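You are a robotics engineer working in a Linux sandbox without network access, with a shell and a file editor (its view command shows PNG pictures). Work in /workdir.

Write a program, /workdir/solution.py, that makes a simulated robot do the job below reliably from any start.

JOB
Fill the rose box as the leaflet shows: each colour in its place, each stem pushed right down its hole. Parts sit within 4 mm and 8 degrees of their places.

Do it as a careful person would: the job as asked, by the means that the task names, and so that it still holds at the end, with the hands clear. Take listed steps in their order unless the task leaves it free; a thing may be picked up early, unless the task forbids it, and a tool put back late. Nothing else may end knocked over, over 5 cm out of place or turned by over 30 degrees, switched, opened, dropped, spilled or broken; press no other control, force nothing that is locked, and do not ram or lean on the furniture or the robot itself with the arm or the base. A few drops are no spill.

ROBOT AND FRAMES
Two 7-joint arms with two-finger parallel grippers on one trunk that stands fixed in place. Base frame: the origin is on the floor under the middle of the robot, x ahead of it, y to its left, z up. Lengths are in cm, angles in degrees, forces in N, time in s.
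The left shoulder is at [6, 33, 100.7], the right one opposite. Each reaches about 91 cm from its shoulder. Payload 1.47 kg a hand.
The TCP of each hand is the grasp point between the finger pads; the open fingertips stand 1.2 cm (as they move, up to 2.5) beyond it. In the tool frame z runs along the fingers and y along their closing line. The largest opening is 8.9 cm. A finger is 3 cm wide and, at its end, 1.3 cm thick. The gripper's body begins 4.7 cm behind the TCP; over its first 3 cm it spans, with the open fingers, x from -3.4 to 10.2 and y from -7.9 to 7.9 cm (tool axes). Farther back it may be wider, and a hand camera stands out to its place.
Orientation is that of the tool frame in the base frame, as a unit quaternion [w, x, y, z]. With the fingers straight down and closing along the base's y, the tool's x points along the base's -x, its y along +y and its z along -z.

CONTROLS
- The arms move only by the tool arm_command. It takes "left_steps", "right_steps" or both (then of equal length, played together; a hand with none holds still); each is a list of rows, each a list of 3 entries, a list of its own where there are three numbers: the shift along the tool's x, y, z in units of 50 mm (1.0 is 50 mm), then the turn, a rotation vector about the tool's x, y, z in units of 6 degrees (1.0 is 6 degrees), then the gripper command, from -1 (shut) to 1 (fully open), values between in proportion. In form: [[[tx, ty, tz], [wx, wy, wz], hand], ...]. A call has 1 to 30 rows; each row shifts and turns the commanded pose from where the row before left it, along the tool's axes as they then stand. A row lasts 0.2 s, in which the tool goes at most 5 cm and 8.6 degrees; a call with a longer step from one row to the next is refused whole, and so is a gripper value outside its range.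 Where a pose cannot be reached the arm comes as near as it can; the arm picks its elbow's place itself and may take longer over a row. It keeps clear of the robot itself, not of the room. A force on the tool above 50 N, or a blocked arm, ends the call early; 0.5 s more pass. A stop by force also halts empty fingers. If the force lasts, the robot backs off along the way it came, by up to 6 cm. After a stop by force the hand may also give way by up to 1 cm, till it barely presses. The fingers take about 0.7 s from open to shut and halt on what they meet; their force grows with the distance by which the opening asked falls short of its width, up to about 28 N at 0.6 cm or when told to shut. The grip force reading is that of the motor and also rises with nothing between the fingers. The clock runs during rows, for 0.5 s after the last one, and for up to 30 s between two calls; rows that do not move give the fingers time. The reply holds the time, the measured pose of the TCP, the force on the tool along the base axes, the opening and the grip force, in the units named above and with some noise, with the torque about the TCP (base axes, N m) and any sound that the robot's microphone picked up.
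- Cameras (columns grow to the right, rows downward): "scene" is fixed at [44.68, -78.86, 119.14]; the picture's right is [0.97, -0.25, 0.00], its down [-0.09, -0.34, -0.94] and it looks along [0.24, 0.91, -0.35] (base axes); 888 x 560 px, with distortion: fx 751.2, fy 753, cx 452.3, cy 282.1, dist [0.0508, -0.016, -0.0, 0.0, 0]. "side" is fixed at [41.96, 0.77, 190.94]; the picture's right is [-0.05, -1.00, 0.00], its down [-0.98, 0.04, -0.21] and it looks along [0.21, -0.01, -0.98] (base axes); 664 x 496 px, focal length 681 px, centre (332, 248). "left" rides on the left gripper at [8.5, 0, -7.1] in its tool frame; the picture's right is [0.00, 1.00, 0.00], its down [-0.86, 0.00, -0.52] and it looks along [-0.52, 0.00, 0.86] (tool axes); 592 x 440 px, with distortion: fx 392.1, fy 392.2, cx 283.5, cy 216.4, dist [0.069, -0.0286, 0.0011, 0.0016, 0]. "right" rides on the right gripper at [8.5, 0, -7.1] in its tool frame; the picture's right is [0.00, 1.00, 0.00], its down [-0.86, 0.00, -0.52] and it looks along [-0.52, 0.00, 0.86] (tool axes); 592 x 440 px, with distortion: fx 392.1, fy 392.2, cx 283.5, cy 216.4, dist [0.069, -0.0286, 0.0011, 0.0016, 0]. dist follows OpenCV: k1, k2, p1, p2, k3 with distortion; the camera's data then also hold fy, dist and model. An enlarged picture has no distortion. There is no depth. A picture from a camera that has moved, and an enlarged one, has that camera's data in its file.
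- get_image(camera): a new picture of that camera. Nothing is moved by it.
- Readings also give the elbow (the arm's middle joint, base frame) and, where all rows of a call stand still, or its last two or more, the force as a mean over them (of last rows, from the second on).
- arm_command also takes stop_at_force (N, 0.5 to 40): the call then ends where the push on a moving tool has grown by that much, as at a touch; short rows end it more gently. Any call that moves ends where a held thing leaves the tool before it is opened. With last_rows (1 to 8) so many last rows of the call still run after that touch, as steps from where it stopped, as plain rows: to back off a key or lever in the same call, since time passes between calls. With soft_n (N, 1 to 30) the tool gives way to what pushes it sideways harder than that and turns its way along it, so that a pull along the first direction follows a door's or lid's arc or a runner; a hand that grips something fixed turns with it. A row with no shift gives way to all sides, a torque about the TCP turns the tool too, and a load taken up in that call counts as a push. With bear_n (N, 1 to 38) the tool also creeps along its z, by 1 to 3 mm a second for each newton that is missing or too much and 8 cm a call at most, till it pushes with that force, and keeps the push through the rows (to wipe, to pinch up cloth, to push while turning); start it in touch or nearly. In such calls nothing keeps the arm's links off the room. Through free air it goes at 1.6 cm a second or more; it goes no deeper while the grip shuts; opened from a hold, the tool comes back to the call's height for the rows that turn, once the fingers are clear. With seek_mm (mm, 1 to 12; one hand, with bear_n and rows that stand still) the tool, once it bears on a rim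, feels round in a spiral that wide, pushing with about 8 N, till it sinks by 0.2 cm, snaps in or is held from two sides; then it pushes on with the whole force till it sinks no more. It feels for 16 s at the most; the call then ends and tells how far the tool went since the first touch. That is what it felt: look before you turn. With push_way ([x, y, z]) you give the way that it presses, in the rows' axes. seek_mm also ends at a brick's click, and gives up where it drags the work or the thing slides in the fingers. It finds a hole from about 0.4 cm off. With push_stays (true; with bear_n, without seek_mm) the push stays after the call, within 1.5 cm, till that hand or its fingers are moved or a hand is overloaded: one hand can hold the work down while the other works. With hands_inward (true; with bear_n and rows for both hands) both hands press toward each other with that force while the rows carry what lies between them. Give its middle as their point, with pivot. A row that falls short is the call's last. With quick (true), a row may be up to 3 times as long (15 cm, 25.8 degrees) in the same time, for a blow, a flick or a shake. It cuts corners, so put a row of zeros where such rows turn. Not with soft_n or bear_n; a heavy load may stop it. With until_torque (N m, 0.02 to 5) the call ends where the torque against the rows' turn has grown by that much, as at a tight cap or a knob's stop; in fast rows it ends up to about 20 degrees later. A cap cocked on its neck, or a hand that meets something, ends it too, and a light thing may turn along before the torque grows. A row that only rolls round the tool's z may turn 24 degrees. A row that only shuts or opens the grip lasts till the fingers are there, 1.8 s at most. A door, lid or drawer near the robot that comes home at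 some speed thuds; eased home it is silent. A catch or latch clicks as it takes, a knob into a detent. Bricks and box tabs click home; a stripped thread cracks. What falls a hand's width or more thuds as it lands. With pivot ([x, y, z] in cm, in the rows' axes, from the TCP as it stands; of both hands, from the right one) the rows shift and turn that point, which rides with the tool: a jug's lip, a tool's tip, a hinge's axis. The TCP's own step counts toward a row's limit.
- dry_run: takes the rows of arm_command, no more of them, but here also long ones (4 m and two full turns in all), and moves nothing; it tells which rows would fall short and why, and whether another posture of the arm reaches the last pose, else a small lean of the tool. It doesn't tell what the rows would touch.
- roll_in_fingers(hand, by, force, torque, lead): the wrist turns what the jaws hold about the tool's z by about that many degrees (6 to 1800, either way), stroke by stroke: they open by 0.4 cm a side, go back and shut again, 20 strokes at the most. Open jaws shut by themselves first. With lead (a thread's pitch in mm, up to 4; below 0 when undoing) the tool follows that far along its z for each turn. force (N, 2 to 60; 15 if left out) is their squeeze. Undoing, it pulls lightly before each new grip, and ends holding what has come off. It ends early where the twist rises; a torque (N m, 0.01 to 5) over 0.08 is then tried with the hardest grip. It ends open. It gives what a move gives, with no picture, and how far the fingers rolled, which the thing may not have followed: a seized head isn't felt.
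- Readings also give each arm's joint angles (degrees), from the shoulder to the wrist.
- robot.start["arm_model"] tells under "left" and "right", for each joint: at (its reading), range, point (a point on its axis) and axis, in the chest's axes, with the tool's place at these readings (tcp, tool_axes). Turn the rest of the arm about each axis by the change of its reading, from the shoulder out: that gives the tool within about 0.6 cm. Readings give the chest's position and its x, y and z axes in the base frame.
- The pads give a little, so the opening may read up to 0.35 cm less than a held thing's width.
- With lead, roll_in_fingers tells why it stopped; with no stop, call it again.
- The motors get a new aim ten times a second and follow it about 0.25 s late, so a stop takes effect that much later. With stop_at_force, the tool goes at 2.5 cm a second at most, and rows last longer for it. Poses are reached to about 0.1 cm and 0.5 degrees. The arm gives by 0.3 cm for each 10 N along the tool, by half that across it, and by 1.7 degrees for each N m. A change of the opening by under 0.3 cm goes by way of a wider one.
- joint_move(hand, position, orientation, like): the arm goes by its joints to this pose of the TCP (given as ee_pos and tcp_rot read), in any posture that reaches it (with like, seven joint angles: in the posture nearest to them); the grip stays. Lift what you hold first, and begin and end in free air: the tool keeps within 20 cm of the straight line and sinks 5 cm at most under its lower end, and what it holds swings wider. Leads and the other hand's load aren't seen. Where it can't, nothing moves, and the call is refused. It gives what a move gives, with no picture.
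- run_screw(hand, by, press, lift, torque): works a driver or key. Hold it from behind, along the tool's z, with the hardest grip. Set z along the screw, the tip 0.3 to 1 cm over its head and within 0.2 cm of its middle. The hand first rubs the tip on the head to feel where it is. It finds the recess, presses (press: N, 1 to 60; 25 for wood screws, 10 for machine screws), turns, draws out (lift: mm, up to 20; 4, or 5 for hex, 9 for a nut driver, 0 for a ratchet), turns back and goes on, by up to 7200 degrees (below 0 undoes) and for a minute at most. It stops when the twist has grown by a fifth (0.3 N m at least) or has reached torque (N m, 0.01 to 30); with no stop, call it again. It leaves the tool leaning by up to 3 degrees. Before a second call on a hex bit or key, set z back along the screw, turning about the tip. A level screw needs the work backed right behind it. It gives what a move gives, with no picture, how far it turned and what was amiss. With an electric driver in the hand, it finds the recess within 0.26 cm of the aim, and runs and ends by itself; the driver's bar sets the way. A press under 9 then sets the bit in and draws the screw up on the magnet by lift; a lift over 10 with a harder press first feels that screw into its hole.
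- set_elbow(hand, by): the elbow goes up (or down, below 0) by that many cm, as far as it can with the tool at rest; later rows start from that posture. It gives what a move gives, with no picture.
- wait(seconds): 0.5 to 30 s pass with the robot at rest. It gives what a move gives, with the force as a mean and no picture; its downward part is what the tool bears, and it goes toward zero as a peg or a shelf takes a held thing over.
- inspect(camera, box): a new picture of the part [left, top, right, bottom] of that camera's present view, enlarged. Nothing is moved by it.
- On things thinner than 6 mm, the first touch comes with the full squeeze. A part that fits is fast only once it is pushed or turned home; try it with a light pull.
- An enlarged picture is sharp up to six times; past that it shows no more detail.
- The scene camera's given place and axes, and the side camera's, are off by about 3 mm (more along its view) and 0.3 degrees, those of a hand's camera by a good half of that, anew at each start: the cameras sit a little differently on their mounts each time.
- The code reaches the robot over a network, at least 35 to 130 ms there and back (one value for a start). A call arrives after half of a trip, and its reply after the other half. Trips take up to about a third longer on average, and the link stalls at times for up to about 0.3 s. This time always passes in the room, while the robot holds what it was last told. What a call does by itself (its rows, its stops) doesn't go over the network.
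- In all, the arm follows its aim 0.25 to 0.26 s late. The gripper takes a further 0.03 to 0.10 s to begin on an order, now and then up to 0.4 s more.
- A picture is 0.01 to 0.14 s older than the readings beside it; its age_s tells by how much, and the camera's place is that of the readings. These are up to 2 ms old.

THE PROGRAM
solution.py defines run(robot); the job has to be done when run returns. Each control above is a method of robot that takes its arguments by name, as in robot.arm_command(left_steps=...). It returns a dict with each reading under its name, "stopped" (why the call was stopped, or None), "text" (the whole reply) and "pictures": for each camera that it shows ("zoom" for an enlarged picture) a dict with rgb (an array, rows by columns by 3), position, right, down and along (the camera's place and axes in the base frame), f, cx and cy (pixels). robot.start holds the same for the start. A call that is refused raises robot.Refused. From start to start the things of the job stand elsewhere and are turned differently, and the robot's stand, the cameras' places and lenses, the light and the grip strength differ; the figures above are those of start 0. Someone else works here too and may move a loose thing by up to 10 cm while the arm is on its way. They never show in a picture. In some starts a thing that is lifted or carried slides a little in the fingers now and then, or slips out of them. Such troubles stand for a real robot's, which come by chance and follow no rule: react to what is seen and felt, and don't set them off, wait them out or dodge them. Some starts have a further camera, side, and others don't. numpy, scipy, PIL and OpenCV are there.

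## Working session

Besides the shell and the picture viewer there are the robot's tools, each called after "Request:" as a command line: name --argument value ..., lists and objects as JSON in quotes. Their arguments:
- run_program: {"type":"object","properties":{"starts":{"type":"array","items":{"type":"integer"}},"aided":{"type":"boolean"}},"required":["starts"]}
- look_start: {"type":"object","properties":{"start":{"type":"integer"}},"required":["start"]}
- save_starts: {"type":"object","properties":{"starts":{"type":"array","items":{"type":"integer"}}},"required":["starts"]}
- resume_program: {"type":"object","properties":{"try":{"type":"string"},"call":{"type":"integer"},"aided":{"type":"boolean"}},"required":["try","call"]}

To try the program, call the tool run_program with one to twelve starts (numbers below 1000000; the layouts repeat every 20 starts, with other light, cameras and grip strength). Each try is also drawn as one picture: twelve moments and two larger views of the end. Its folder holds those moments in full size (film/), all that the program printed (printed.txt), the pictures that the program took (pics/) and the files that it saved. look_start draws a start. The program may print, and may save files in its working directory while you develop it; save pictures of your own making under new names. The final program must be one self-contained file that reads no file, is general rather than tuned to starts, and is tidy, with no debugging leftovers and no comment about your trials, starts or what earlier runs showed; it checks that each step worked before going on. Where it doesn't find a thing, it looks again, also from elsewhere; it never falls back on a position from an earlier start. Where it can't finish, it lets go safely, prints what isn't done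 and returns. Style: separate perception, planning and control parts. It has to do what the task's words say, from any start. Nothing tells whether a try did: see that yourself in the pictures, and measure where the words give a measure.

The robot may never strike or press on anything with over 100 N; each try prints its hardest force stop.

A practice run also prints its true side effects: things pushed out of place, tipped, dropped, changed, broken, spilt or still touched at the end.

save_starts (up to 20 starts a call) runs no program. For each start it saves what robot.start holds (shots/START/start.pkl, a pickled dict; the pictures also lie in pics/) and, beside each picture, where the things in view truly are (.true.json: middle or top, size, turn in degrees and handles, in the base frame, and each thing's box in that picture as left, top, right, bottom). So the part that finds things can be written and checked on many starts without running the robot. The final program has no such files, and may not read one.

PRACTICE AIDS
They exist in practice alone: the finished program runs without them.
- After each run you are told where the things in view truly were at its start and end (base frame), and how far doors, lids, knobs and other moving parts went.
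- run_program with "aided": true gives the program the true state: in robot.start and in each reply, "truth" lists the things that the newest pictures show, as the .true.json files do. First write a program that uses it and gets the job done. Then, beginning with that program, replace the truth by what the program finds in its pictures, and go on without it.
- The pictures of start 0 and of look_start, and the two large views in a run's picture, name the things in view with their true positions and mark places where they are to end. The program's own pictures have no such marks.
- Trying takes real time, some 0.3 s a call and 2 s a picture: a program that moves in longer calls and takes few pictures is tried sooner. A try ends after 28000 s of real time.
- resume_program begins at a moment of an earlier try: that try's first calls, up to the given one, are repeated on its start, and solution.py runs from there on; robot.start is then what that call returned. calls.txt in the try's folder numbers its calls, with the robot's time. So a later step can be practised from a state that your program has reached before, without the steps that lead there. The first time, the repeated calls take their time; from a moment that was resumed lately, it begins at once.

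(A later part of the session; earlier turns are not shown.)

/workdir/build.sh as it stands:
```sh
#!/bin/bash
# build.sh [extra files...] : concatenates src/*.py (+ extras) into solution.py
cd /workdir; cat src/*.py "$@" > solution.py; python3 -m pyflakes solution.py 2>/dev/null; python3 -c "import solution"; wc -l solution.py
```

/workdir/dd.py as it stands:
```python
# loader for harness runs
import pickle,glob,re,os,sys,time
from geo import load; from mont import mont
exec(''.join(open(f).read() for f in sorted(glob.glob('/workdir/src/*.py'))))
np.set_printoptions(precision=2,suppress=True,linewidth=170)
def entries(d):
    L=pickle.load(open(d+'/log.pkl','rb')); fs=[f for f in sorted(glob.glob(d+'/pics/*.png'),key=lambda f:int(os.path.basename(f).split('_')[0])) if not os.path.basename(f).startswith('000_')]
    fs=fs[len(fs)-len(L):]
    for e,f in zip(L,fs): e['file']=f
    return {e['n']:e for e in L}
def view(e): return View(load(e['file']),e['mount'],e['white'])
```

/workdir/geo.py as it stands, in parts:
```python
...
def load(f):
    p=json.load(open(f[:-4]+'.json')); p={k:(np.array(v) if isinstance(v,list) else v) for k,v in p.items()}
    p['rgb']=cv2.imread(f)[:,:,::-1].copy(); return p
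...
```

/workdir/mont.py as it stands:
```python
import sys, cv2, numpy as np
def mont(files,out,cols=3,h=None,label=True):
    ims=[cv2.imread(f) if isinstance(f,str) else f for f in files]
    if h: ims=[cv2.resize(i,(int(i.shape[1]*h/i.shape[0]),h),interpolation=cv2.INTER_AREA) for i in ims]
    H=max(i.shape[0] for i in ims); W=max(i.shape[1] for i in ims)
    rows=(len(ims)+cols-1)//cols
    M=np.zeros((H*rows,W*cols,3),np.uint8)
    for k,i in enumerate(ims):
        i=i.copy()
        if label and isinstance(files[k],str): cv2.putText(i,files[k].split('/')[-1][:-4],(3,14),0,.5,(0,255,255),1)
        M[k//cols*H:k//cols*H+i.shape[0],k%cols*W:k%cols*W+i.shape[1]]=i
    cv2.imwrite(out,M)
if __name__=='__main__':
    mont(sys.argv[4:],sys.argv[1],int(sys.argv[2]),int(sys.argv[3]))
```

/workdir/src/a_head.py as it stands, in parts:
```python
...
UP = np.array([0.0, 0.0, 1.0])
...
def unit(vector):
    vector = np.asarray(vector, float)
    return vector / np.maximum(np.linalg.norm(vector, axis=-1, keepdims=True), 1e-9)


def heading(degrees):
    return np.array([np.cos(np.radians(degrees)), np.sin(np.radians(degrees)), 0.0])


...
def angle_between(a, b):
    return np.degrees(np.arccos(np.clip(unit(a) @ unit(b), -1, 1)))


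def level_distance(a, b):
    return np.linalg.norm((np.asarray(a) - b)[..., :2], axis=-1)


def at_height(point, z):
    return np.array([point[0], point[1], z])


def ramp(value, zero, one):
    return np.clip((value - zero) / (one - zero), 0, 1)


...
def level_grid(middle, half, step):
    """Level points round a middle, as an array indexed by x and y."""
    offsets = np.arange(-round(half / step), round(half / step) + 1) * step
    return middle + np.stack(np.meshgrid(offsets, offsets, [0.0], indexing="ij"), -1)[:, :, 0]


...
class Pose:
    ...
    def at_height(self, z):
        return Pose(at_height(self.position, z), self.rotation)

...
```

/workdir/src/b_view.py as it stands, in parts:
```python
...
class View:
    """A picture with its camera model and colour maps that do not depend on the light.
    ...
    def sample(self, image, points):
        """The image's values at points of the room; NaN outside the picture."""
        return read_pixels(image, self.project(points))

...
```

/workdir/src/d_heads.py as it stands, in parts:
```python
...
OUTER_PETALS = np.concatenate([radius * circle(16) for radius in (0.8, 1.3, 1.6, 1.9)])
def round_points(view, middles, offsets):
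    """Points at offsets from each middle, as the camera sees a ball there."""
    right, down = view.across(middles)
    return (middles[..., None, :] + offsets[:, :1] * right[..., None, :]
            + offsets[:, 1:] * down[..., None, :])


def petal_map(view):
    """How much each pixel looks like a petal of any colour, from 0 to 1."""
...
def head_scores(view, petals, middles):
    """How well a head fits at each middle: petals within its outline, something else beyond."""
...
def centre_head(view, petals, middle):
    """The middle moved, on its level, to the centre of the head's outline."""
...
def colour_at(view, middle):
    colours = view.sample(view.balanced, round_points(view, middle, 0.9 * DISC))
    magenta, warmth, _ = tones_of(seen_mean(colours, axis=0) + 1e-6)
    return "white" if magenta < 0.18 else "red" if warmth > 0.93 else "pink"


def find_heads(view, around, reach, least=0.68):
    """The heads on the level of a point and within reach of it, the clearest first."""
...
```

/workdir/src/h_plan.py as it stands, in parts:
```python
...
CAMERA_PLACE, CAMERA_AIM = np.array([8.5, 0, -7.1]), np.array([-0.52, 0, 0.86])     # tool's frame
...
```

View /workdir/m.png

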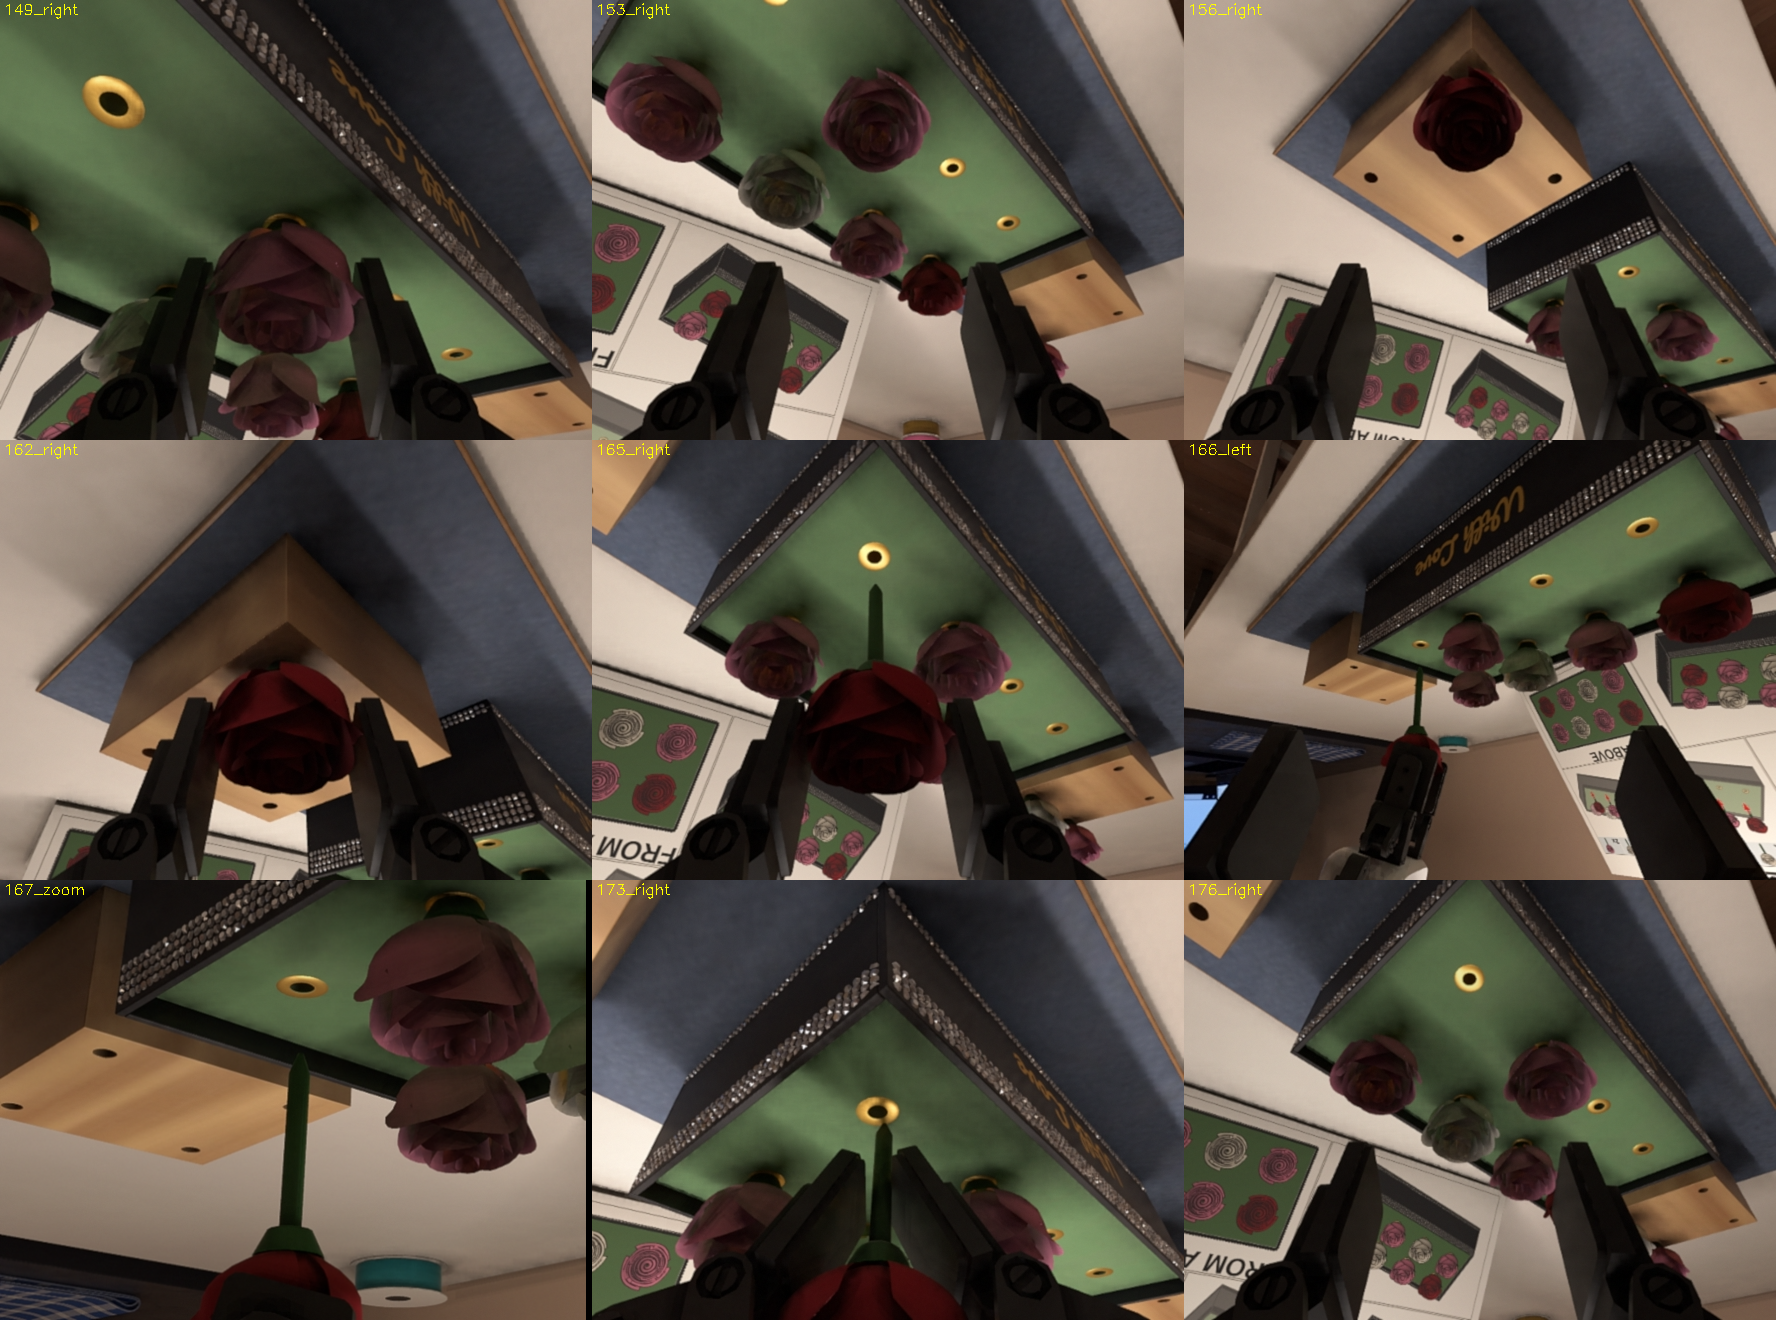

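```bash
cd /workdir && ./build.sh dev.py
```

```text
1582 solution.py
```

Request:
run_program --starts '[43,36]' --aided true

```text
start 43: the program ran to its end; ended at 237 s after 194 calls; force stops 0; side effects: none; picture: runs/026_start43/film.png
truly, at the start (base frame, cm): rose box middle [65.7, 0.1, 78.3], turned -90.0 degrees; red rose middle [61.9, -27.4, 79.7], turned -90.0 degrees; pink rose middle [61.6, 20.1, 79.7], turned -90.0 degrees; white rose middle [69.6, 20.2, 79.7], turned -90.0 degrees; pink rose middle [69.8, -19.8, 79.7], turned -90.0 degrees; pink rose middle [69.6, 27.7, 79.7], turned -90.0 degrees; white rose middle [61.8, -19.9, 79.7], turned -90.0 degrees; pink rose middle [69.9, -27.3, 79.7], turned -90.0 degrees; red rose middle [61.6, 27.6, 79.7], turned -90.0 degrees; flower stand middle [65.6, 23.9, 77.5], turned -90.0 degrees; rose box project board middle [65.7, 0.1, 74.4], turned -90.0 degrees
truly, at the end (base frame, cm): rose box middle [65.7, 0.2, 78.3], turned -90.0 degrees; red rose middle [62.5, -9.5, 80.5], turned -90.0 degrees; pink rose middle [68.9, 3.3, 80.5], turned -90.0 degrees; white rose middle [62.4, 3.4, 80.5], turned -88.0 degrees; pink rose middle [69.0, -9.5, 80.5], turned -90.0 degrees; pink rose middle [62.4, 9.8, 80.5], turned -88.0 degrees; white rose middle [69.0, -3.1, 80.5], turned -90.0 degrees; pink rose middle [62.5, -3.0, 80.5], turned -90.0 degrees; red rose middle [68.9, 9.7, 80.5], turned -89.0 degrees; flower stand middle [65.5, 23.8, 77.5], turned -88.0 degrees; flower stand middle [65.8, -23.6, 77.5], turned -89.0 degrees; rose box project board middle [65.7, 0.1, 74.4], turned -90.0 degrees
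The box is filled.

start 36: the program ran to its end; ended at 231 s after 196 calls; force stops 0; side effects: none; picture: runs/026_start36/film.png
truly, at the start (base frame, cm): rose box middle [65.4, -0.7, 78.3], turned -93.0 degrees; red rose middle [60.0, -28.0, 79.7], turned -93.0 degrees; pink rose middle [62.5, 19.4, 79.7], turned -93.0 degrees; white rose middle [70.5, 19.0, 79.7], turned -93.0 degrees; pink rose middle [68.3, -20.9, 79.7], turned -93.0 degrees; pink rose middle [70.8, 26.5, 79.7], turned -93.0 degrees; white rose middle [60.4, -20.5, 79.7], turned -93.0 degrees; pink rose middle [68.0, -28.4, 79.7], turned -93.0 degrees; red rose middle [62.9, 26.9, 79.7], turned -93.0 degrees
truly, at the end (base frame, cm): rose box middle [65.4, -0.8, 78.3], turned -93.0 degrees; red rose middle [61.7, -10.2, 80.5], turned -92.0 degrees; pink rose middle [68.8, 2.2, 80.5], turned -93.0 degrees; white rose middle [62.4, 2.6, 80.5], turned -93.0 degrees; pink rose middle [68.2, -10.5, 80.5], turned -94.0 degrees; pink rose middle [62.7, 9.0, 80.5], turned -93.0 degrees; white rose middle [68.5, -4.1, 80.5], turned -92.0 degrees; pink rose middle [62.1, -3.8, 80.5], turned -93.0 degrees; red rose middle [69.2, 8.6, 80.5], turned -93.0 degrees; flower stand middle [64.2, -24.5, 77.5], turned -93.0 degrees; flower stand middle [66.7, 23.0, 77.5], turned -93.0 degrees; rose box project board middle [65.4, -0.7, 74.4], turned -93.0 degrees
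The box is filled.
```

```bash
cd /workdir && cat > solution.py <<'E'
def run(robot):
    print(robot.start['text'][:1200])
E
```

```text
(no output)
```

Request:
resume_program --try "025_start43" --call 144 --aided true

```text
start 43: the program ran to its end; ended at 175 s after 0 calls; force stops 0; side effects: roses is still touched; picture: runs/027_start43/film.png
truly, at the start (base frame, cm): rose box middle [65.7, 0.1, 78.3], turned -90.0 degrees; red rose middle [61.9, -27.4, 79.7], turned -90.0 degrees; pink rose middle [61.6, 20.1, 79.7], turned -90.0 degrees; white rose middle [69.6, 20.2, 79.7], turned -90.0 degrees; pink rose middle [69.8, -19.8, 79.7], turned -90.0 degrees; pink rose middle [69.6, 27.7, 79.7], turned -90.0 degrees; white rose middle [61.8, -19.9, 79.7], turned -90.0 degrees; pink rose middle [69.9, -27.3, 79.7], turned -90.0 degrees; red rose middle [61.6, 27.6, 79.7], turned -90.0 degrees; flower stand middle [65.6, 23.9, 77.5], turned -90.0 degrees; rose box project board middle [65.7, 0.1, 74.4], turned -90.0 degrees
truly, at the end (base frame, cm): rose box middle [65.8, 0.1, 78.3], turned -90.0 degrees; red rose middle [62.6, -9.4, 83.6], turned -90.0 degrees; pink rose middle [69.0, 3.4, 80.5], turned -90.0 degrees; white rose middle [69.7, 20.2, 79.7], turned -89.0 degrees; pink rose middle [69.1, -9.5, 80.5], turned -90.0 degrees; pink rose middle [69.6, 27.7, 79.7], turned -89.0 degrees; white rose middle [69.1, -3.1, 80.5], turned -90.0 degrees; pink rose middle [62.6, -3.0, 80.5], turned -90.0 degrees; red rose middle [69.0, 9.8, 80.5], turned -87.0 degrees; rose box project board middle [65.7, 0.1, 74.4], turned -90.0 degrees; flower stand middle [65.9, -23.6, 77.5], turned -90.0 degrees; flower stand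 middle [65.6, 23.9, 77.5], turned -89.0 degrees; rose box leaflet middle [95.6, -0.6, 87.3], turned -74.0 degrees
clock: 174.9
left_ee_pos: [52.48, 7.4, 94.56]
left_tcp_rot: [0.276, 0.377, 0.876, -0.12]
left_ft_force: [-0.3, 1.0, 0.0]
left_moment: [-0.04, -0.01, 0.0]
left_opening: 8.82
left_finger_force: 0.1
left_joint angles: [-11.1, -2.9, 40.1, 135.6, 43.0, 17.3, 124.9]
left_elbow: [9.21, 30.26, 130.13]
right_ee_pos: [62.71, -9.38, 87.88]
right_tcp_rot: [0.119, -0.396, 0.909, 0.056]
right_ft_force: [0.5, -0.5, 0.0]
right_moment: [0.0, 0.02, 0.02]
right_opening: 4.46
right_finger_force: 27.6
right_joint angles: [12.3, 24.3, 9.6, 104.5, 5.0, 38.2, 149.9]
right_elbow: [22.12, -28.34, 125.37]
right joints allow a turn about the tool's z of: [30.0, -360.0]
chest position: [-0.02, -0.0, 100.7]
chest axes: [[1.0, 0.0, 0.0], [0.0, 1.0, 0.0], [0.0, 0.0, 1.0]]
```

Request:
resume_program --try "025_start43" --call 145 --aided true

```text
start 43: the program ran to its end; ended at 178 s after 0 calls; force stops 0; side effects: roses is still touched; picture: runs/028_start43/film.png
truly, at the start (base frame, cm): rose box middle [65.7, 0.1, 78.3], turned -90.0 degrees; red rose middle [61.9, -27.4, 79.7], turned -90.0 degrees; pink rose middle [61.6, 20.1, 79.7], turned -90.0 degrees; white rose middle [69.6, 20.2, 79.7], turned -90.0 degrees; pink rose middle [69.8, -19.8, 79.7], turned -90.0 degrees; pink rose middle [69.6, 27.7, 79.7], turned -90.0 degrees; white rose middle [61.8, -19.9, 79.7], turned -90.0 degrees; pink rose middle [69.9, -27.3, 79.7], turned -90.0 degrees; red rose middle [61.6, 27.6, 79.7], turned -90.0 degrees; flower stand middle [65.6, 23.9, 77.5], turned -90.0 degrees; rose box project board middle [65.7, 0.1, 74.4], turned -90.0 degrees
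truly, at the end (base frame, cm): rose box middle [65.8, 0.1, 78.3], turned -90.0 degrees; red rose middle [62.6, -9.5, 80.5], turned -90.0 degrees; pink rose middle [69.0, 3.4, 80.5], turned -90.0 degrees; white rose middle [69.7, 20.2, 79.7], turned -89.0 degrees; pink rose middle [69.1, -9.5, 80.5], turned -90.0 degrees; pink rose middle [69.6, 27.7, 79.7], turned -89.0 degrees; white rose middle [69.1, -3.1, 80.5], turned -90.0 degrees; pink rose middle [62.6, -3.0, 80.5], turned -90.0 degrees; red rose middle [69.0, 9.8, 80.5], turned -87.0 degrees; rose box project board middle [65.7, 0.1, 74.4], turned -90.0 degrees; flower stand middle [65.9, -23.6, 77.5], turned -90.0 degrees; flower stand middle [65.6, 23.9, 77.5], turned -89.0 degrees; rose box leaflet middle [95.6, -0.6, 87.3], turned -74.0 degrees
clock: 177.6
left_ee_pos: [52.48, 7.39, 94.56]
left_tcp_rot: [0.275, 0.377, 0.876, -0.121]
left_ft_force: [-0.3, 1.0, 0.0]
left_moment: [-0.04, -0.01, 0.0]
left_opening: 8.82
left_finger_force: 0.1
left_joint angles: [-11.1, -2.9, 40.1, 135.6, 43.0, 17.3, 124.9]
left_elbow: [9.21, 30.26, 130.13]
right_ee_pos: [62.7, -9.4, 84.79]
right_tcp_rot: [0.124, -0.397, 0.908, 0.054]
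right_ft_force: [1.5, -0.1, 1.5]
right_moment: [0.02, -0.04, 0.02]
right_opening: 4.46
right_finger_force: 27.6
right_joint angles: [11.1, 27.0, 11.0, 106.5, 3.7, 33.1, 150.3]
right_elbow: [23.32, -28.34, 124.57]
right joints allow a turn about the tool's z of: [50.0, -360.0]
chest position: [-0.02, -0.0, 100.7]
chest axes: [[1.0, 0.0, 0.0], [0.0, 1.0, 0.0], [0.0, 0.0, 1.0]]
stopped in row 10 (right hand): the force on the tool changed by as much as was asked; the commanded pose now lies on the row's line, as far along as the tool got
```

```bash
cd /workdir && sed -n 58,135p runs/025_start36/calls.txt | awk '{printf "%s:%s:%s ",$1,$2,substr($4,1,3)}'; echo; ls runs/025_start36/pics/*.png | sed -n 24,62p | xargs -n1 basename | tr '\n' ' '
```

```text
58:66.4:arm 59:68.4:arm 60:71.0:arm 61:71.1:get 62:72.1:arm 63:73.9:arm 64:74.0:get 65:76.0:arm 66:77.8:arm 67:77.8:get 68:78.9:arm 69:79.7:arm 70:80.9:arm 71:81.9:arm 72:83.3:arm 73:84.8:joi 74:86.5:arm 75:86.6:get 76:88.0:arm 77:88.1:get 78:89.4:arm 79:89.5:get 80:92.7:arm 81:94.2:joi 82:96.5:arm 83:96.7:get 84:98.6:arm 85:98.7:get 86:100.5:joi 87:102.8:arm 88:102.9:get 89:104.8:arm 90:104.9:get 91:106.7:joi 92:108.7:arm 93:110.8:arm 94:110.9:get 95:112.2:arm 96:114.6:arm 97:115.6:arm 98:117.1:arm 99:117.2:get 100:119.2:arm 101:122.1:arm 102:123.1:arm 103:123.9:arm 104:125.1:arm 105:126.5:arm 106:127.9:arm 107:130.1:joi 108:132.5:arm 109:132.6:get 110:134.8:arm 111:134.9:get 112:136.2:arm 113:136.3:get 114:140.9:arm 115:141.0:get 116:142.4:arm 117:142.5:get 118:143.9:arm 119:144.0:get 120:148.5:arm 121:149.9:arm 122:153.7:joi 123:157.3:arm 124:159.9:arm 125:161.1:arm 126:163.5:arm 127:165.1:arm 128:168.6:joi 129:169.6:arm 130:172.0:joi 131:173.2:arm 132:176.2:arm 133:177.9:arm 134:178.9:arm 135:181.1:arm 
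061_left.png 065_left.png 066_right.png 067_zoom.png 073_left.png 076_left.png 080_right.png 089_right.png 091_right.png 094_right.png 099_left.png 101_left.png 105_right.png 107_right.png 112_right.png 118_right.png 130_right.png 132_right.png 134_right.png 137_right.png 139_right.png 141_right.png 168_left.png 169_right.png 170_zoom.png 172_left.png 173_right.png 174_zoom.png 188_right.png 194_right.png 199_right.png 202_right.png 208_right.png 211_right.png 212_left.png 213_zoom.png 218_right.png 222_right.png 225_right.png 
```

```bash
cd /workdir/runs/025_start36/pics && python3 /workdir/mont.py /workdir/m.png 3 400 080_right.png 089_right.png 107_right.png 112_right.png 118_right.png 130_right.png 137_right.png 139_right.png 141_right.png; ls *.png | head -24 | tr '\n' ' '
```

```text
000_left.png 000_right.png 000_scene.png 000_side.png 005_left.png 007_left.png 010_left.png 012_left.png 014_left.png 017_right.png 019_right.png 021_right.png 024_right.png 025_left.png 026_right.png 030_left.png 036_left.png 039_left.png 040_right.png 041_zoom.png 048_left.png 051_left.png 055_left.png 061_left.png 
```

View /workdir/m.png

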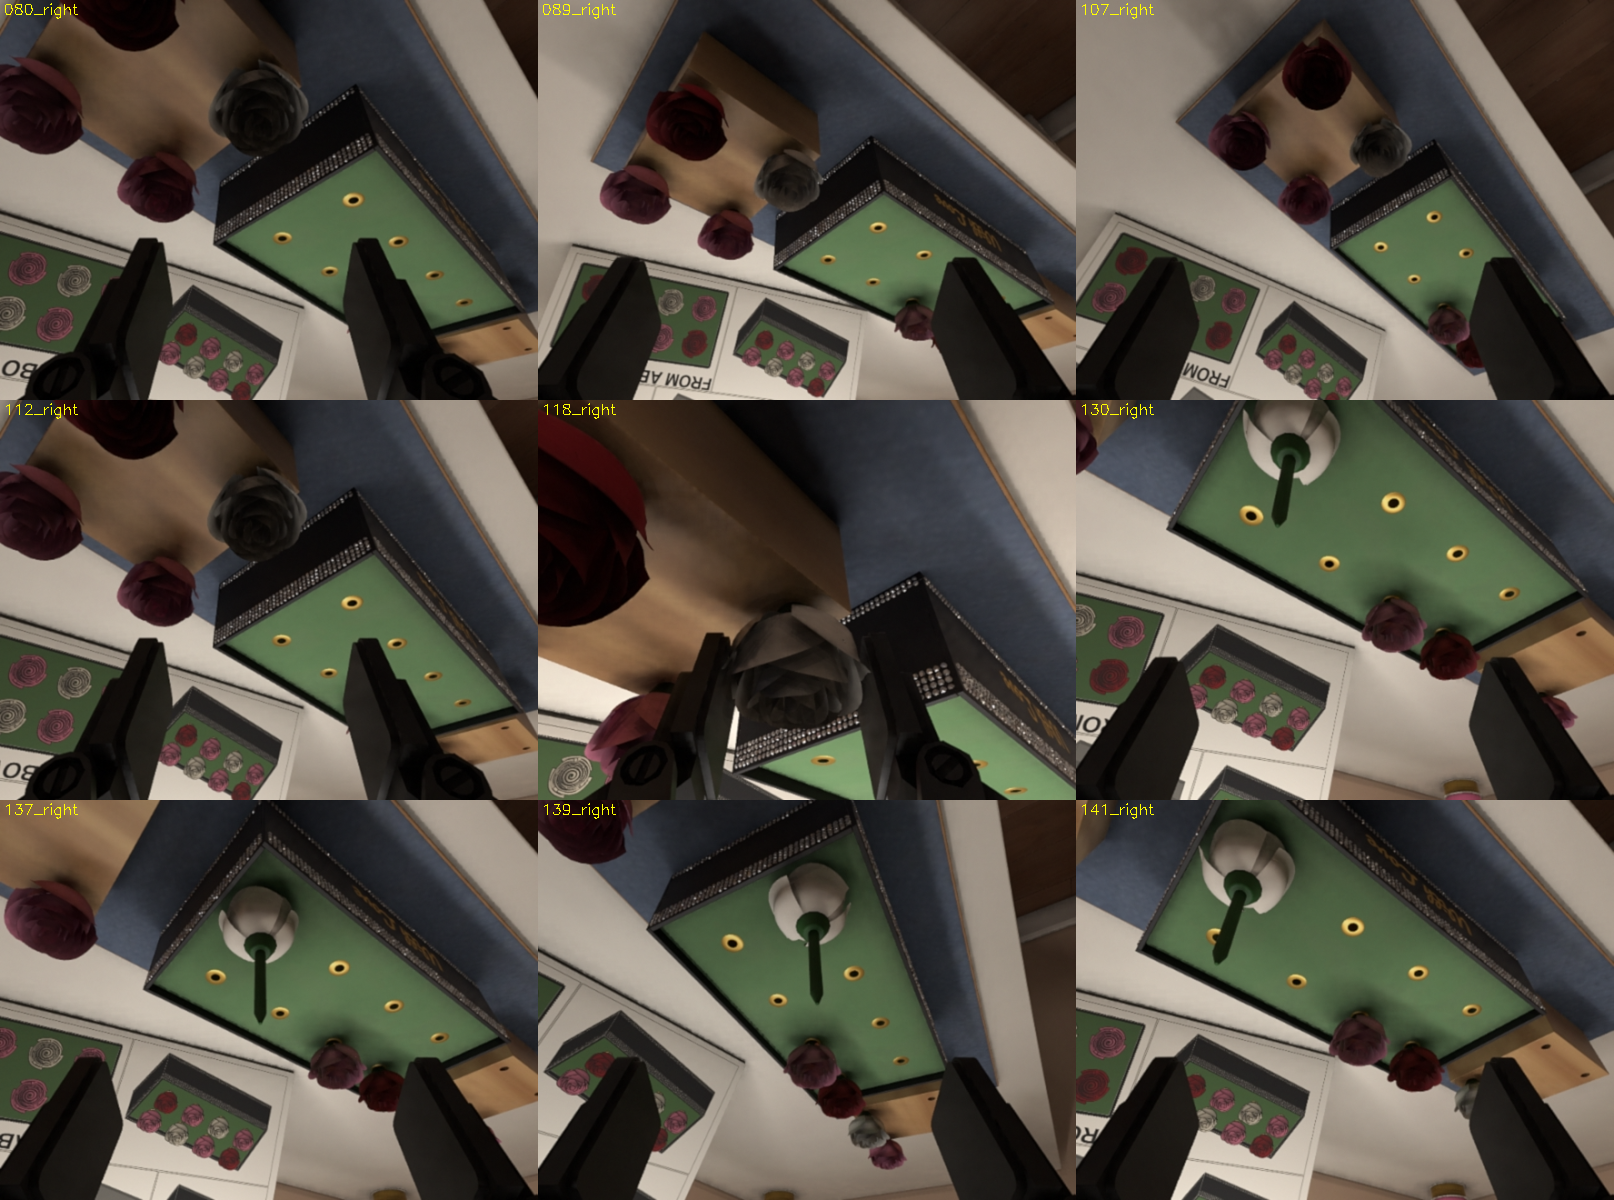

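```bash
cd /workdir && cat geo.py | head -30; cat > t25.py <<'E'
from dd import *
d='runs/025_start36/pics/'
W=np.median([View(load(d+f'{n}_right.png')).white for n in ('017','019','021','024')],axis=0); print(W)
for n in ('024','080','107','112'):
    v=View(load(d+n+'_right.png'),white=W)
    m=np.array([60.4,-20.5,82.7])
    p=petal_map(v); g=level_grid(m,2,0.3).reshape(-1,3); s=head_scores(v,p,g)
    k=s.argmax(); print(n,s.max(),g[k],find_heads(v,m,2.0,least=.3))
    t=v.sample(v.tones,round_points(v,m,OUTER_PETALS)); print(np.percentile(t,[5,25,50,75,95],axis=0).T, v.sample(p,round_points(v,m,OUTER_PETALS)).mean())
    if n=='080': cv2.imwrite('m.png',np.hstack([v.rgb[...,::-1],np.repeat((p*255).astype(np.uint8)[...,None],3,2)]))
E
python3 t25.py
```

```text
import numpy as np, cv2, json
def load(f):
    p=json.load(open(f[:-4]+'.json')); p={k:(np.array(v) if isinstance(v,list) else v) for k,v in p.items()}
    p['rgb']=cv2.imread(f)[:,:,::-1].copy(); return p
def KD(p): return np.array([[p['f'],0,p['cx']],[0,p.get('fy',p['f']),p['cy']],[0,0,1]],float), np.array(p.get('dist',np.zeros(5)),float)
def RM(p):
    R=np.array([p['right'],p['down'],p['along']]); u,s,v=np.linalg.svd(R); return u@v
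def rays(p,uv):
    K,D=KD(p); n=cv2.undistortPoints(np.array(uv,float).reshape(-1,1,2),K,D).reshape(-1,2)
    d=np.c_[n,np.ones(len(n))]@RM(p); return d/np.linalg.norm(d,axis=1)[:,None]
def proj(p,X):
    K,D=KD(p); c=(np.array(X,float).reshape(-1,3)-p['position'])@RM(p).T
    return cv2.projectPoints(c,np.zeros(3),np.zeros(3),K,D)[0].reshape(-1,2)
def onz(p,uv,z):
    d=rays(p,uv); return p['position']+d*((z-p['position'][2])/d[:,2])[:,None]
def tri(os,ds):
    A=sum(np.eye(3)-np.outer(d,d) for d in ds); b=sum((np.eye(3)-np.outer(d,d))@o for o,d in zip(os,ds))
    X=np.linalg.solve(A,b); return X,[np.linalg.norm(np.cross(X-o,d)) for o,d in zip(os,ds)]
def rings(p):
    f=p['rgb'].astype(float); r,g,b=f[...,0],f[...,1],f[...,2]
    green=((g>1.12*r)&(g>1.2*b)&(g>60)).astype(np.uint8)
    n,lab,st,ce=cv2.connectedComponentsWithStats(1-green,connectivity=4)
    out=[]
    for i in range(1,n):
        if 25<st[i,4]<6000 and (r[lab==i]>180).mean()>.25:
            m=(lab==i); 
            dk=m&(g<70)
            if dk.sum()==0: continue
            ys,xs=np.nonzero(dk)
            out.append((ce[i],np.array([xs.mean(),ys.mean()]),st[i,4],dk.sum()))
[179.5 168.  155. ]
024 0.7707480624050541 [ 60.4 -20.5  82.7] [Head(middle=array([ 60.35, -20.35,  82.7 ]), colour='white')]
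[[-0.07 -0.02 -0.    0.01  0.06]
 [ 0.02  0.12  0.19  0.24  0.3 ]
 [-2.56 -2.02 -1.68 -1.5  -1.22]] 0.83115494
080 0.5785344839096069 [ 60.1 -20.5  82.7] [Head(middle=array([ 60.26, -20.36,  82.7 ]), colour='white')]
[[-0.13 -0.07 -0.03  0.01  0.05]
 [ 0.05  0.18  0.27  0.34  0.42]
 [-2.95 -2.54 -2.28 -1.99 -1.57]] 0.46822435
107 0.79797344754549 [ 60.4 -20.5  82.7] [Head(middle=array([ 60.32, -20.39,  82.7 ]), colour='white')]
[[-0.07 -0.03 -0.01  0.01  0.04]
 [ 0.01  0.12  0.18  0.23  0.32]
 [-2.72 -2.05 -1.71 -1.51 -1.26]] 0.81604123
112 0.6400343311784497 [ 60.1 -20.5  82.7] [Head(middle=array([ 60.24, -20.37,  82.7 ]), colour='white')]
[[-0.11 -0.06 -0.02  0.01  0.05]
 [ 0.05  0.17  0.26  0.34  0.41]
 [-2.84 -2.49 -2.17 -1.9  -1.51]] 0.5851094
```

```bash
cd /workdir && cat > t26.py <<'E'
from dd import *
import json
def tcp(p):
    y=p['right']; z=unit(-0.52*p['down']+0.86*p['along']); x=np.cross(y,z); R=np.c_[x,y,z]
    return Pose(p['position']-R@CAMERA_PLACE,R)
def dataset(pat):
    for d in sorted(glob.glob(pat)):
        fs=sorted(f for f in glob.glob(d+'/pics/*.png') if re.search(r'\d_(left|right)\.png',f) and '/000_' not in f)
        fs=fs[:90]
        ps=[load(f) for f in fs]
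        W={h:np.median([View(p).white for f,p in zip(fs[:10],ps) if h in os.path.basename(f)][:5],axis=0) for h in('left','right')}
        for f,p in zip(fs,ps):
            h='left' if 'left' in os.path.basename(f) else 'right'
            yield f,View(p,white=W[h]),tcp(p)
if __name__=='__main__':
    out=[]
    for f,v,t in dataset('runs/025_*'):
        lean=angle_between(t.rotation[:,2],-UP)
        if abs(lean-15)<2 and abs(t.position[1])>17 and abs(t.position[2]-93.4)<.5: out.append(('close',f,v.white,t.position-10.7*UP))
        if abs(lean-15)<2 and abs(t.position[1])<12 and abs(t.position[2]-94.2)<.5: out.append(('seat',f,v.white,t.position-10.7*UP))
    pickle.dump(out,open('close.pkl','wb')); print(len(out))
E
python3 t26.py; cat > t27.py <<'E'
from dd import *
D=pickle.load(open('close.pkl','rb'))
def pm(view,lo):
    magenta, warmth, light = np.moveaxis(view.tones, -1, 0)
    coloured = ramp(magenta, 0.15, 0.4) * ramp(warmth, 0.0, 0.2)
    pale = (ramp(light, -0.4, -0.7) * ramp(light, lo, lo+.4) * ramp(magenta, -0.75, -0.5)
            * ramp(warmth, -0.12, 0.0) * ramp(warmth, 0.65, 0.5))
    return np.maximum(coloured, pale).astype(np.float32)
R=[]
for k,f,W,m in D:
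    v=View(load(f),white=W); r=[]
    for lo in(-2.45,-2.75,-3.05):
        p=pm(v,lo); g=level_grid(m,2 if k=='close' else .3,0.3).reshape(-1,3); s=head_scores(v,p,g)
        c=centre_head(v,p,g[s.argmax()]); r+=[s.max(),level_distance(c,m)]
    R.append((k,colour_at(v,c),f[9:],*r))
for k in('close','seat'):
    L=sorted([r for r in R if r[0]==k],key=lambda r:r[3]); print(k,len(L))
    for r in L[:12]: print(r[1],r[2],np.array(r[3:]))
    print('max off',np.array([r[3:] for r in L])[:,1::2].max(0))
E
python3 t27.py
```

```text
192
close 95
white start36/pics/080_right.png [0.5  0.3  0.71 0.29 0.88 0.28]
white start36/pics/112_right.png [0.59 0.14 0.81 0.12 0.93 0.14]
white start41/pics/082_right.png [0.65 0.33 0.79 0.34 0.86 0.35]
white start35/pics/083_right.png [0.71 0.34 0.88 0.35 0.94 0.36]
white start34/pics/080_right.png [0.8  0.39 0.93 0.4  0.96 0.39]
white start38/pics/082_right.png [0.82 0.29 0.93 0.28 0.96 0.29]
white start32/pics/086_right.png [0.86 0.23 0.98 0.23 0.99 0.24]
white start33/pics/178_left.png [0.89 0.13 0.97 0.13 0.98 0.13]
white start33/pics/080_right.png [0.9  0.23 0.97 0.23 0.97 0.22]
white start42/pics/081_right.png [0.9  0.28 0.96 0.3  0.96 0.29]
white start40/pics/081_right.png [0.92 0.3  0.97 0.3  0.97 0.31]
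white start41/pics/179_left.png [0.93 0.27 0.97 0.27 0.97 0.27]
max off [0.79 0.79 0.79]
seat 97
white start43/pics/176_right.png [0.   0.67 0.   0.67 0.   0.67]
white start32/pics/208_left.png [0.67 0.58 0.69 0.55 0.69 0.55]
white start33/pics/198_left.png [0.71 0.3  0.74 0.28 0.74 0.28]
white start41/pics/104_right.png [0.74 0.28 0.76 0.29 0.76 0.29]
white start33/pics/101_right.png [0.76 0.36 0.83 0.36 0.83 0.36]
white start35/pics/105_right.png [0.77 0.54 0.81 0.55 0.81 0.55]
white start39/pics/102_right.png [0.79 0.41 0.83 0.41 0.83 0.41]
red start42/pics/077_left.png [0.81 0.1  0.81 0.1  0.81 0.1 ]
white start36/pics/188_right.png [0.82 0.26 0.86 0.26 0.86 0.26]
white start38/pics/103_right.png [0.83 0.35 0.87 0.35 0.88 0.36]
white start41/pics/199_left.png [0.83 0.2  0.83 0.2  0.83 0.2 ]
white start43/pics/104_right.png [0.83 0.09 0.84 0.09 0.84 0.1 ]
max off [0.67 0.67 0.67]
```

```bash
cd /workdir && cat > t28.py <<'E'
from t26 import *
import dd
def pm(view,lo):
    magenta, warmth, light = np.moveaxis(view.tones, -1, 0)
    coloured = ramp(magenta, 0.15, 0.4) * ramp(warmth, 0.0, 0.2)
    pale = (ramp(light, -0.4, -0.7) * ramp(light, lo, lo+.4) * ramp(magenta, -0.75, -0.5)
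            * ramp(warmth, -0.12, 0.0) * ramp(warmth, 0.65, 0.5))
    return np.maximum(coloured, pale).astype(np.float32)
seen=set()
for f,v,t in dataset('runs/025_*'):
    lean=angle_between(t.rotation[:,2],-UP); side=np.sign(t.position[1])
    if abs(lean-5)<2 and abs(t.position[1])>18:
        key=(f[:16],side)
        if key in seen and not ('43' in key[0]): continue
        seen.add(key); r=[]
        for lo in(-2.45,-2.85):
            p=pm(v,lo); g=level_grid(at_height(t.position+4*heading(-side*47),82.7),16,0.3).reshape(-1,3); g=g[np.abs(g[:,1])>15]
            s=head_scores(v,p,g); o=[]
            for k in range(5):
                o.append(s.max()); s[level_distance(g,g[s.argmax()])<4]=0
            r.append(np.array(o))
        print(f[9:],*r)
E
python3 t28.py
```

```text
start32/pics/016_left.png [1.   1.   1.   0.94 0.39] [1.   1.   1.   0.96 0.39]
start32/pics/025_right.png [1.   1.   1.   0.95 0.42] [1.   1.   1.   0.95 0.42]
start33/pics/015_left.png [1.   1.   1.   0.91 0.44] [1.   1.   1.   0.94 0.44]
start33/pics/024_right.png [1.   1.   1.   0.96 0.35] [1.   1.   1.   0.97 0.52]
start34/pics/014_left.png [1.   1.   1.   0.92 0.39] [1.   1.   1.   0.92 0.5 ]
start34/pics/023_right.png [1.   1.   1.   0.94 0.36] [1.   1.   1.   0.95 0.36]
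start35/pics/016_left.png [1.   1.   1.   0.93 0.38] [1.   1.   1.   0.93 0.38]
start35/pics/026_right.png [1.   1.   1.   0.91 0.49] [1.   1.   1.   0.96 0.49]
start36/pics/014_left.png [1.   1.   0.99 0.94 0.36] [1.   1.   0.99 0.94 0.52]
start36/pics/024_right.png [1.   1.   1.   0.77 0.45] [1.   1.   1.   0.88 0.49]
start37/pics/019_right.png [1.   1.   1.   0.91 0.43] [1.   1.   1.   0.91 0.56]
start37/pics/028_left.png [1.  1.  1.  0.9 0.4] [1.   1.   1.   0.9  0.64]
start38/pics/016_left.png [1.   1.   1.   0.89 0.37] [1.   1.   1.   0.89 0.56]
start38/pics/026_right.png [1.   1.   1.   0.89 0.46] [1.   1.   1.   0.9  0.46]
start39/pics/015_left.png [1.   1.   1.   0.92 0.36] [1.   1.   1.   0.92 0.58]
start39/pics/024_right.png [1.   1.   1.   0.92 0.28] [1.   1.   1.   0.92 0.43]
start40/pics/015_left.png [1.   1.   1.   0.89 0.35] [1.   1.   1.   0.89 0.56]
start40/pics/024_right.png [1.   1.   1.   0.94 0.28] [1.   1.   1.   0.94 0.55]
start41/pics/016_left.png [1.   1.   1.   0.93 0.38] [1.   1.   1.   0.93 0.51]
start41/pics/025_right.png [1.   1.   1.   0.89 0.54] [1.   1.   1.   0.92 0.55]
start42/pics/015_left.png [1.   1.   1.   0.92 0.38] [1.   1.   1.   0.92 0.6 ]
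start42/pics/025_right.png [1.   1.   1.   0.94 0.38] [1.   1.   1.   0.95 0.51]
start43/pics/015_left.png [1.   1.   1.   0.94 0.37] [1.   1.   1.   0.94 0.54]
start43/pics/024_right.png [1.   1.   1.   0.95 0.33] [1.   1.   1.   0.95 0.33]
start43/pics/025_left.png [1.   1.   1.   0.92 0.35] [1.   1.   1.   0.92 0.61]
start43/pics/027_right.png [1.   1.   1.   0.93 0.33] [1.   1.   1.   0.93 0.33]
start43/pics/203_left.png [1.   0.93 0.25 0.   0.  ] [1.   0.93 0.49 0.42 0.25]
start43/pics/209_right.png [0. 0. 0. 0. 0.] [0.35 0.26 0.   0.   0.  ]
```

```bash
cd /workdir && for d in runs/019* runs/020* runs/021* runs/022*; do echo == $d; cat $d/printed.txt | head -14; grep -c "def push_out" $d/solution.py; done; awk '/^def plan_push/,/^def handover_poses/' runs/022_start6/solution.py | head -60; awk '/    def push_out/,/    def hand_over/' runs/022_start6/solution.py | head -40
```

```text
== runs/019_start9
__
    self.scene = self.scout.survey()
                 ~~~~~~~~~~~~~~~~~^^
  File "solution.py", line 1528, in g
    try: r=f(self,*a,**k)
           ~^^^^^^^^^^^^^
  File "solution.py", line 1086, in survey
    self.scene.pattern = self.search_leaflet([view for _, view in views])
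                         ~~~~~~~~~~~~~~~~~~~^^^^^^^^^^^^^^^^^^^^^^^^^^^^^
  File "solution.py", line 1528, in g
    try: r=f(self,*a,**k)
           ~^^^^^^^^^^^^^
  File "solution.py", line 1108, in search_leaflet
    raise Trouble("the leaflet could not be read")
1
== runs/020_start6
1 True
gap 0 -1 5.0
Hole 1: the fallen rose is out of the fingers' reach.
0 True
gap 2 1 -2.4
Hole 3: the fallen rose is out of the fingers' reach.
2 True
gap 3 1 -1.8
Hole 4: the fallen rose is out of the fingers' reach.
3 True
1
== runs/020_start9
1 True
gap 0 1 -4.4
0 True
gap 2 -1 1.6
solution.py:49: RuntimeWarning: invalid value encountered in divide
  return vector / np.linalg.norm(vector, axis=-1, keepdims=True)
Hole 3: the fallen rose is out of the fingers' reach.
2 True
gap 3 1 -5.4
3 True
1
== runs/021_start4
gap 1 1 -5.6
1 True
1
== runs/021_start6
gap 1 -1 7.4
1 True
gap 0 1 -5.9
0 True
gap 2 1 -7.3
Hole 3: the fallen rose is out of the fingers' reach.
2 True
1
== runs/021_start9
gap 1 1 -7.0
Hole 2: the fallen rose is out of the fingers' reach.
1 True
1
== runs/022_start6
0
```

```bash
cd /workdir && f=runs/021_start6/solution.py; grep -n "push" $f | head -30; awk '/^def plan_push/{p=1;print;next} /^def /{p=0} p' $f; awk '/    def push_out/{p=1;print;next} /^    def /{p=0} p' $f; for d in runs/020_start6 runs/020_start9 runs/021_start6 runs/021_start9; do echo == $d; grep -E -A9 "> push_out" $d/log.txt | cut -c1-150 | head -24; done
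```

```text
924:def plan_push(stem, scene):
932:def push_pose(side, head, way, box):
1023:                   push_way=(-UP @ self.aim.rotation).tolist())
1347:    def push_home(self, arm, number):
1367:    def push_out(self, stem):
1370:        arm, shift = self.arms[self.scene.side_of(head)], plan_push(stem, self.scene)
1373:        start = push_pose(arm.side, head, unit(shift), box)
1432:            stem = self.scout.search_lost(self.push_out(stem), colour)
1486:                done = self.push_home(arm, number)
1590:    for n in 'fit_box find_box foam_height calibrate find_heads read_leaflet measure_stem head_spin find_fallen seated_head plan_push'.split(): _wrapf(n)
1592:    for n in 'pick bring_over follow_box sight_stem insert let_go fill push_home recover push_out pick_fallen hand_over free_hands put_down'.split(): _wrapm(Job,n)
def plan_push(stem, scene):
    """The shift along a gap that lets the fingers get at a rose in it, stem first if it can be."""
    shifts = np.outer([distance for distance in range(-20, 21, 2) if distance], heading(scene.box.yaw))
    shifts = sorted(shifts, key=lambda shift: np.linalg.norm(shift) + 0.5 * shift @ stem.axis)
    return next((shift for shift in shifts
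                 if plan_fallen_grips(Stem(stem.tip + shift, stem.axis), scene)), None)


    def push_out(self, stem):
        """Slide a rose out of the gap beside the box. Gives where it should lie then."""
        box, head = self.scene.box, stem.point(HEAD_MIDDLE)
        arm, shift = self.arms[self.scene.side_of(head)], plan_push(stem, self.scene)
        if shift is None:
            raise Trouble("the fallen rose is stuck beside the box")
        start = push_pose(arm.side, head, unit(shift), box)
        safe = box.foam_z + SAFE_HEIGHT
        arm.set_opening(0)
        arm.rise(safe)
        if (arm.swing(start.at_height(safe)) and arm.move(start.raised(9))
                and arm.move(start, force=TOUCH_FORCE)):
            arm.move(Pose(start.position + shift + 3 * unit(shift), start.rotation), force=3)
            arm.move(Pose(arm.aim.position - unit(shift), start.rotation))
        arm.rise(safe)
        arm.set_opening(WIDEST)
        return stem.point(STEM_LENGTH / 2) + shift

== runs/020_start6
== runs/020_start9
== runs/021_start6
> push_out [Stem[69.77 15.94 83.41][-2.  1.]z-1.00]
   ~ plan_push [Stem[69.77 15.94 83.41][-2.  1.]z-1.00] -> [4. 0. 0.]
159 l arm_c 238.7 [53.93, 24.07, 96.22] F [-0.3, 0.3, 0.0] op 0.0 23.0 j 116.5 
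160 l arm_c 239.9 [53.73, 24.13, 100.11] F [0.4, 0.0, 0.3] op 0.0 22.5 j 117.1 
161 l joint 241.5 [64.61, 16.09, 100.03] F [-0.7, 0.0, 0.4] op 0.0 23.1 j [17.2, 19.0, 0.0, 89.7, -3.4, 62.0, 108.4] 
162 l arm_c 242.8 [64.5, 16.14, 87.86] F [0.3, 0.0, -0.3] op 0.0 22.7 j 109.5 
163 l arm_c 247.2 [64.53, 16.05, 79.03] F [0.6, 0.2, -0.2] op 0.0 23.1 j 110.3 
164 l arm_c 250.6 [70.37, 16.01, 79.11] F [-0.4, -1.0, 1.8] op 0.0 22.9 j 107.8 FORCE
165 l arm_c 251.5 [69.41, 16.18, 79.08] F [0.3, -0.5, 0.7] op 0.0 23.2 j 107.9 
166 l arm_c 254.5 [69.18, 16.1, 100.07] F [0.8, -0.3, -0.1] op 0.0 22.5 j 106.3 
--
> push_out [Stem[ 56.52 -15.98  76.  ][56.2  0.7]z0.20]
   ~ plan_push [Stem[ 56.52 -15.98  76.  ][56.2  0.7]z0.20] -> [-4.  0. -0.]
293 r arm_c 443.2 [57.37, -9.73, 96.09] F [-0.5, -0.1, 0.2] op 0.0 21.9 j 172.3 
294 r arm_c 444.4 [57.18, -9.71, 100.01] F [0.0, 0.0, 1.0] op 0.0 22.5 j 171.9 
295 r joint 446.4 [67.97, -15.83, 100.11] F [-0.5, -0.6, 1.1] op 0.0 21.9 j [16.8, 26.1, -0.6, 79.2, -2.6, 65.1, 107.2] 
296 r arm_c 447.8 [68.08, -15.95, 89.54] F [-0.1, 0.2, 0.5] op 0.0 21.9 j 107.9 
297 r arm_c 452.1 [67.98, -15.92, 80.56] F [-0.1, -0.5, 0.1] op 0.0 22.4 j 108.4 
298 r arm_c 454.1 [65.4, -15.96, 80.74] F [-0.3, -0.1, -0.5] op 0.0 22.6 j 109.3 FORCE
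299 r arm_c 455.1 [66.41, -15.99, 80.63] F [-0.2, 0.5, 0.0] op 0.0 21.6 j 108.9 
300 r arm_c 457.9 [66.57, -15.8, 100.11] F [0.2, -0.3, 0.2] op 0.0 22.4 j 107.4 
== runs/021_start9
> push_out [Stem[74.41 15.53 83.63][-3.3  1.9]z-1.00]
   ~ plan_push [Stem[74.41 15.53 83.63][-3.3  1.9]z-1.00] -> [-3.99  0.26 -0.  ]
68 l arm_c 95.3 [62.82, 25.52, 96.06] F [-0.7, -0.1, 0.4] op 0.0 22.7 j 147.6 
69 l arm_c 96.7 [62.78, 25.61, 100.05] F [0.0, 0.1, 1.0] op 0.0 22.5 j 147.6 
70 REFUSED joint_move it found no way there; nothing moved
71 l joint 98.0 [50.0, 29.98, 103.0] F [0.0, 0.3, 0.5] op 0.0 22.9 j [-20.6, -16.2, 17.4, 125.7, 18.8, 61.0, 121.8] 
72 REFUSED joint_move it found no way there; nothing moved
73 l arm_c 99.8 [50.01, 30.02, 102.97] F [-0.4, 0.1, -0.3] op 8.88 0.1 j 121.8 
< push_out [70.27 15.87 81.13]
> search_lost [[70.27 15.87 81.13] pink]
```

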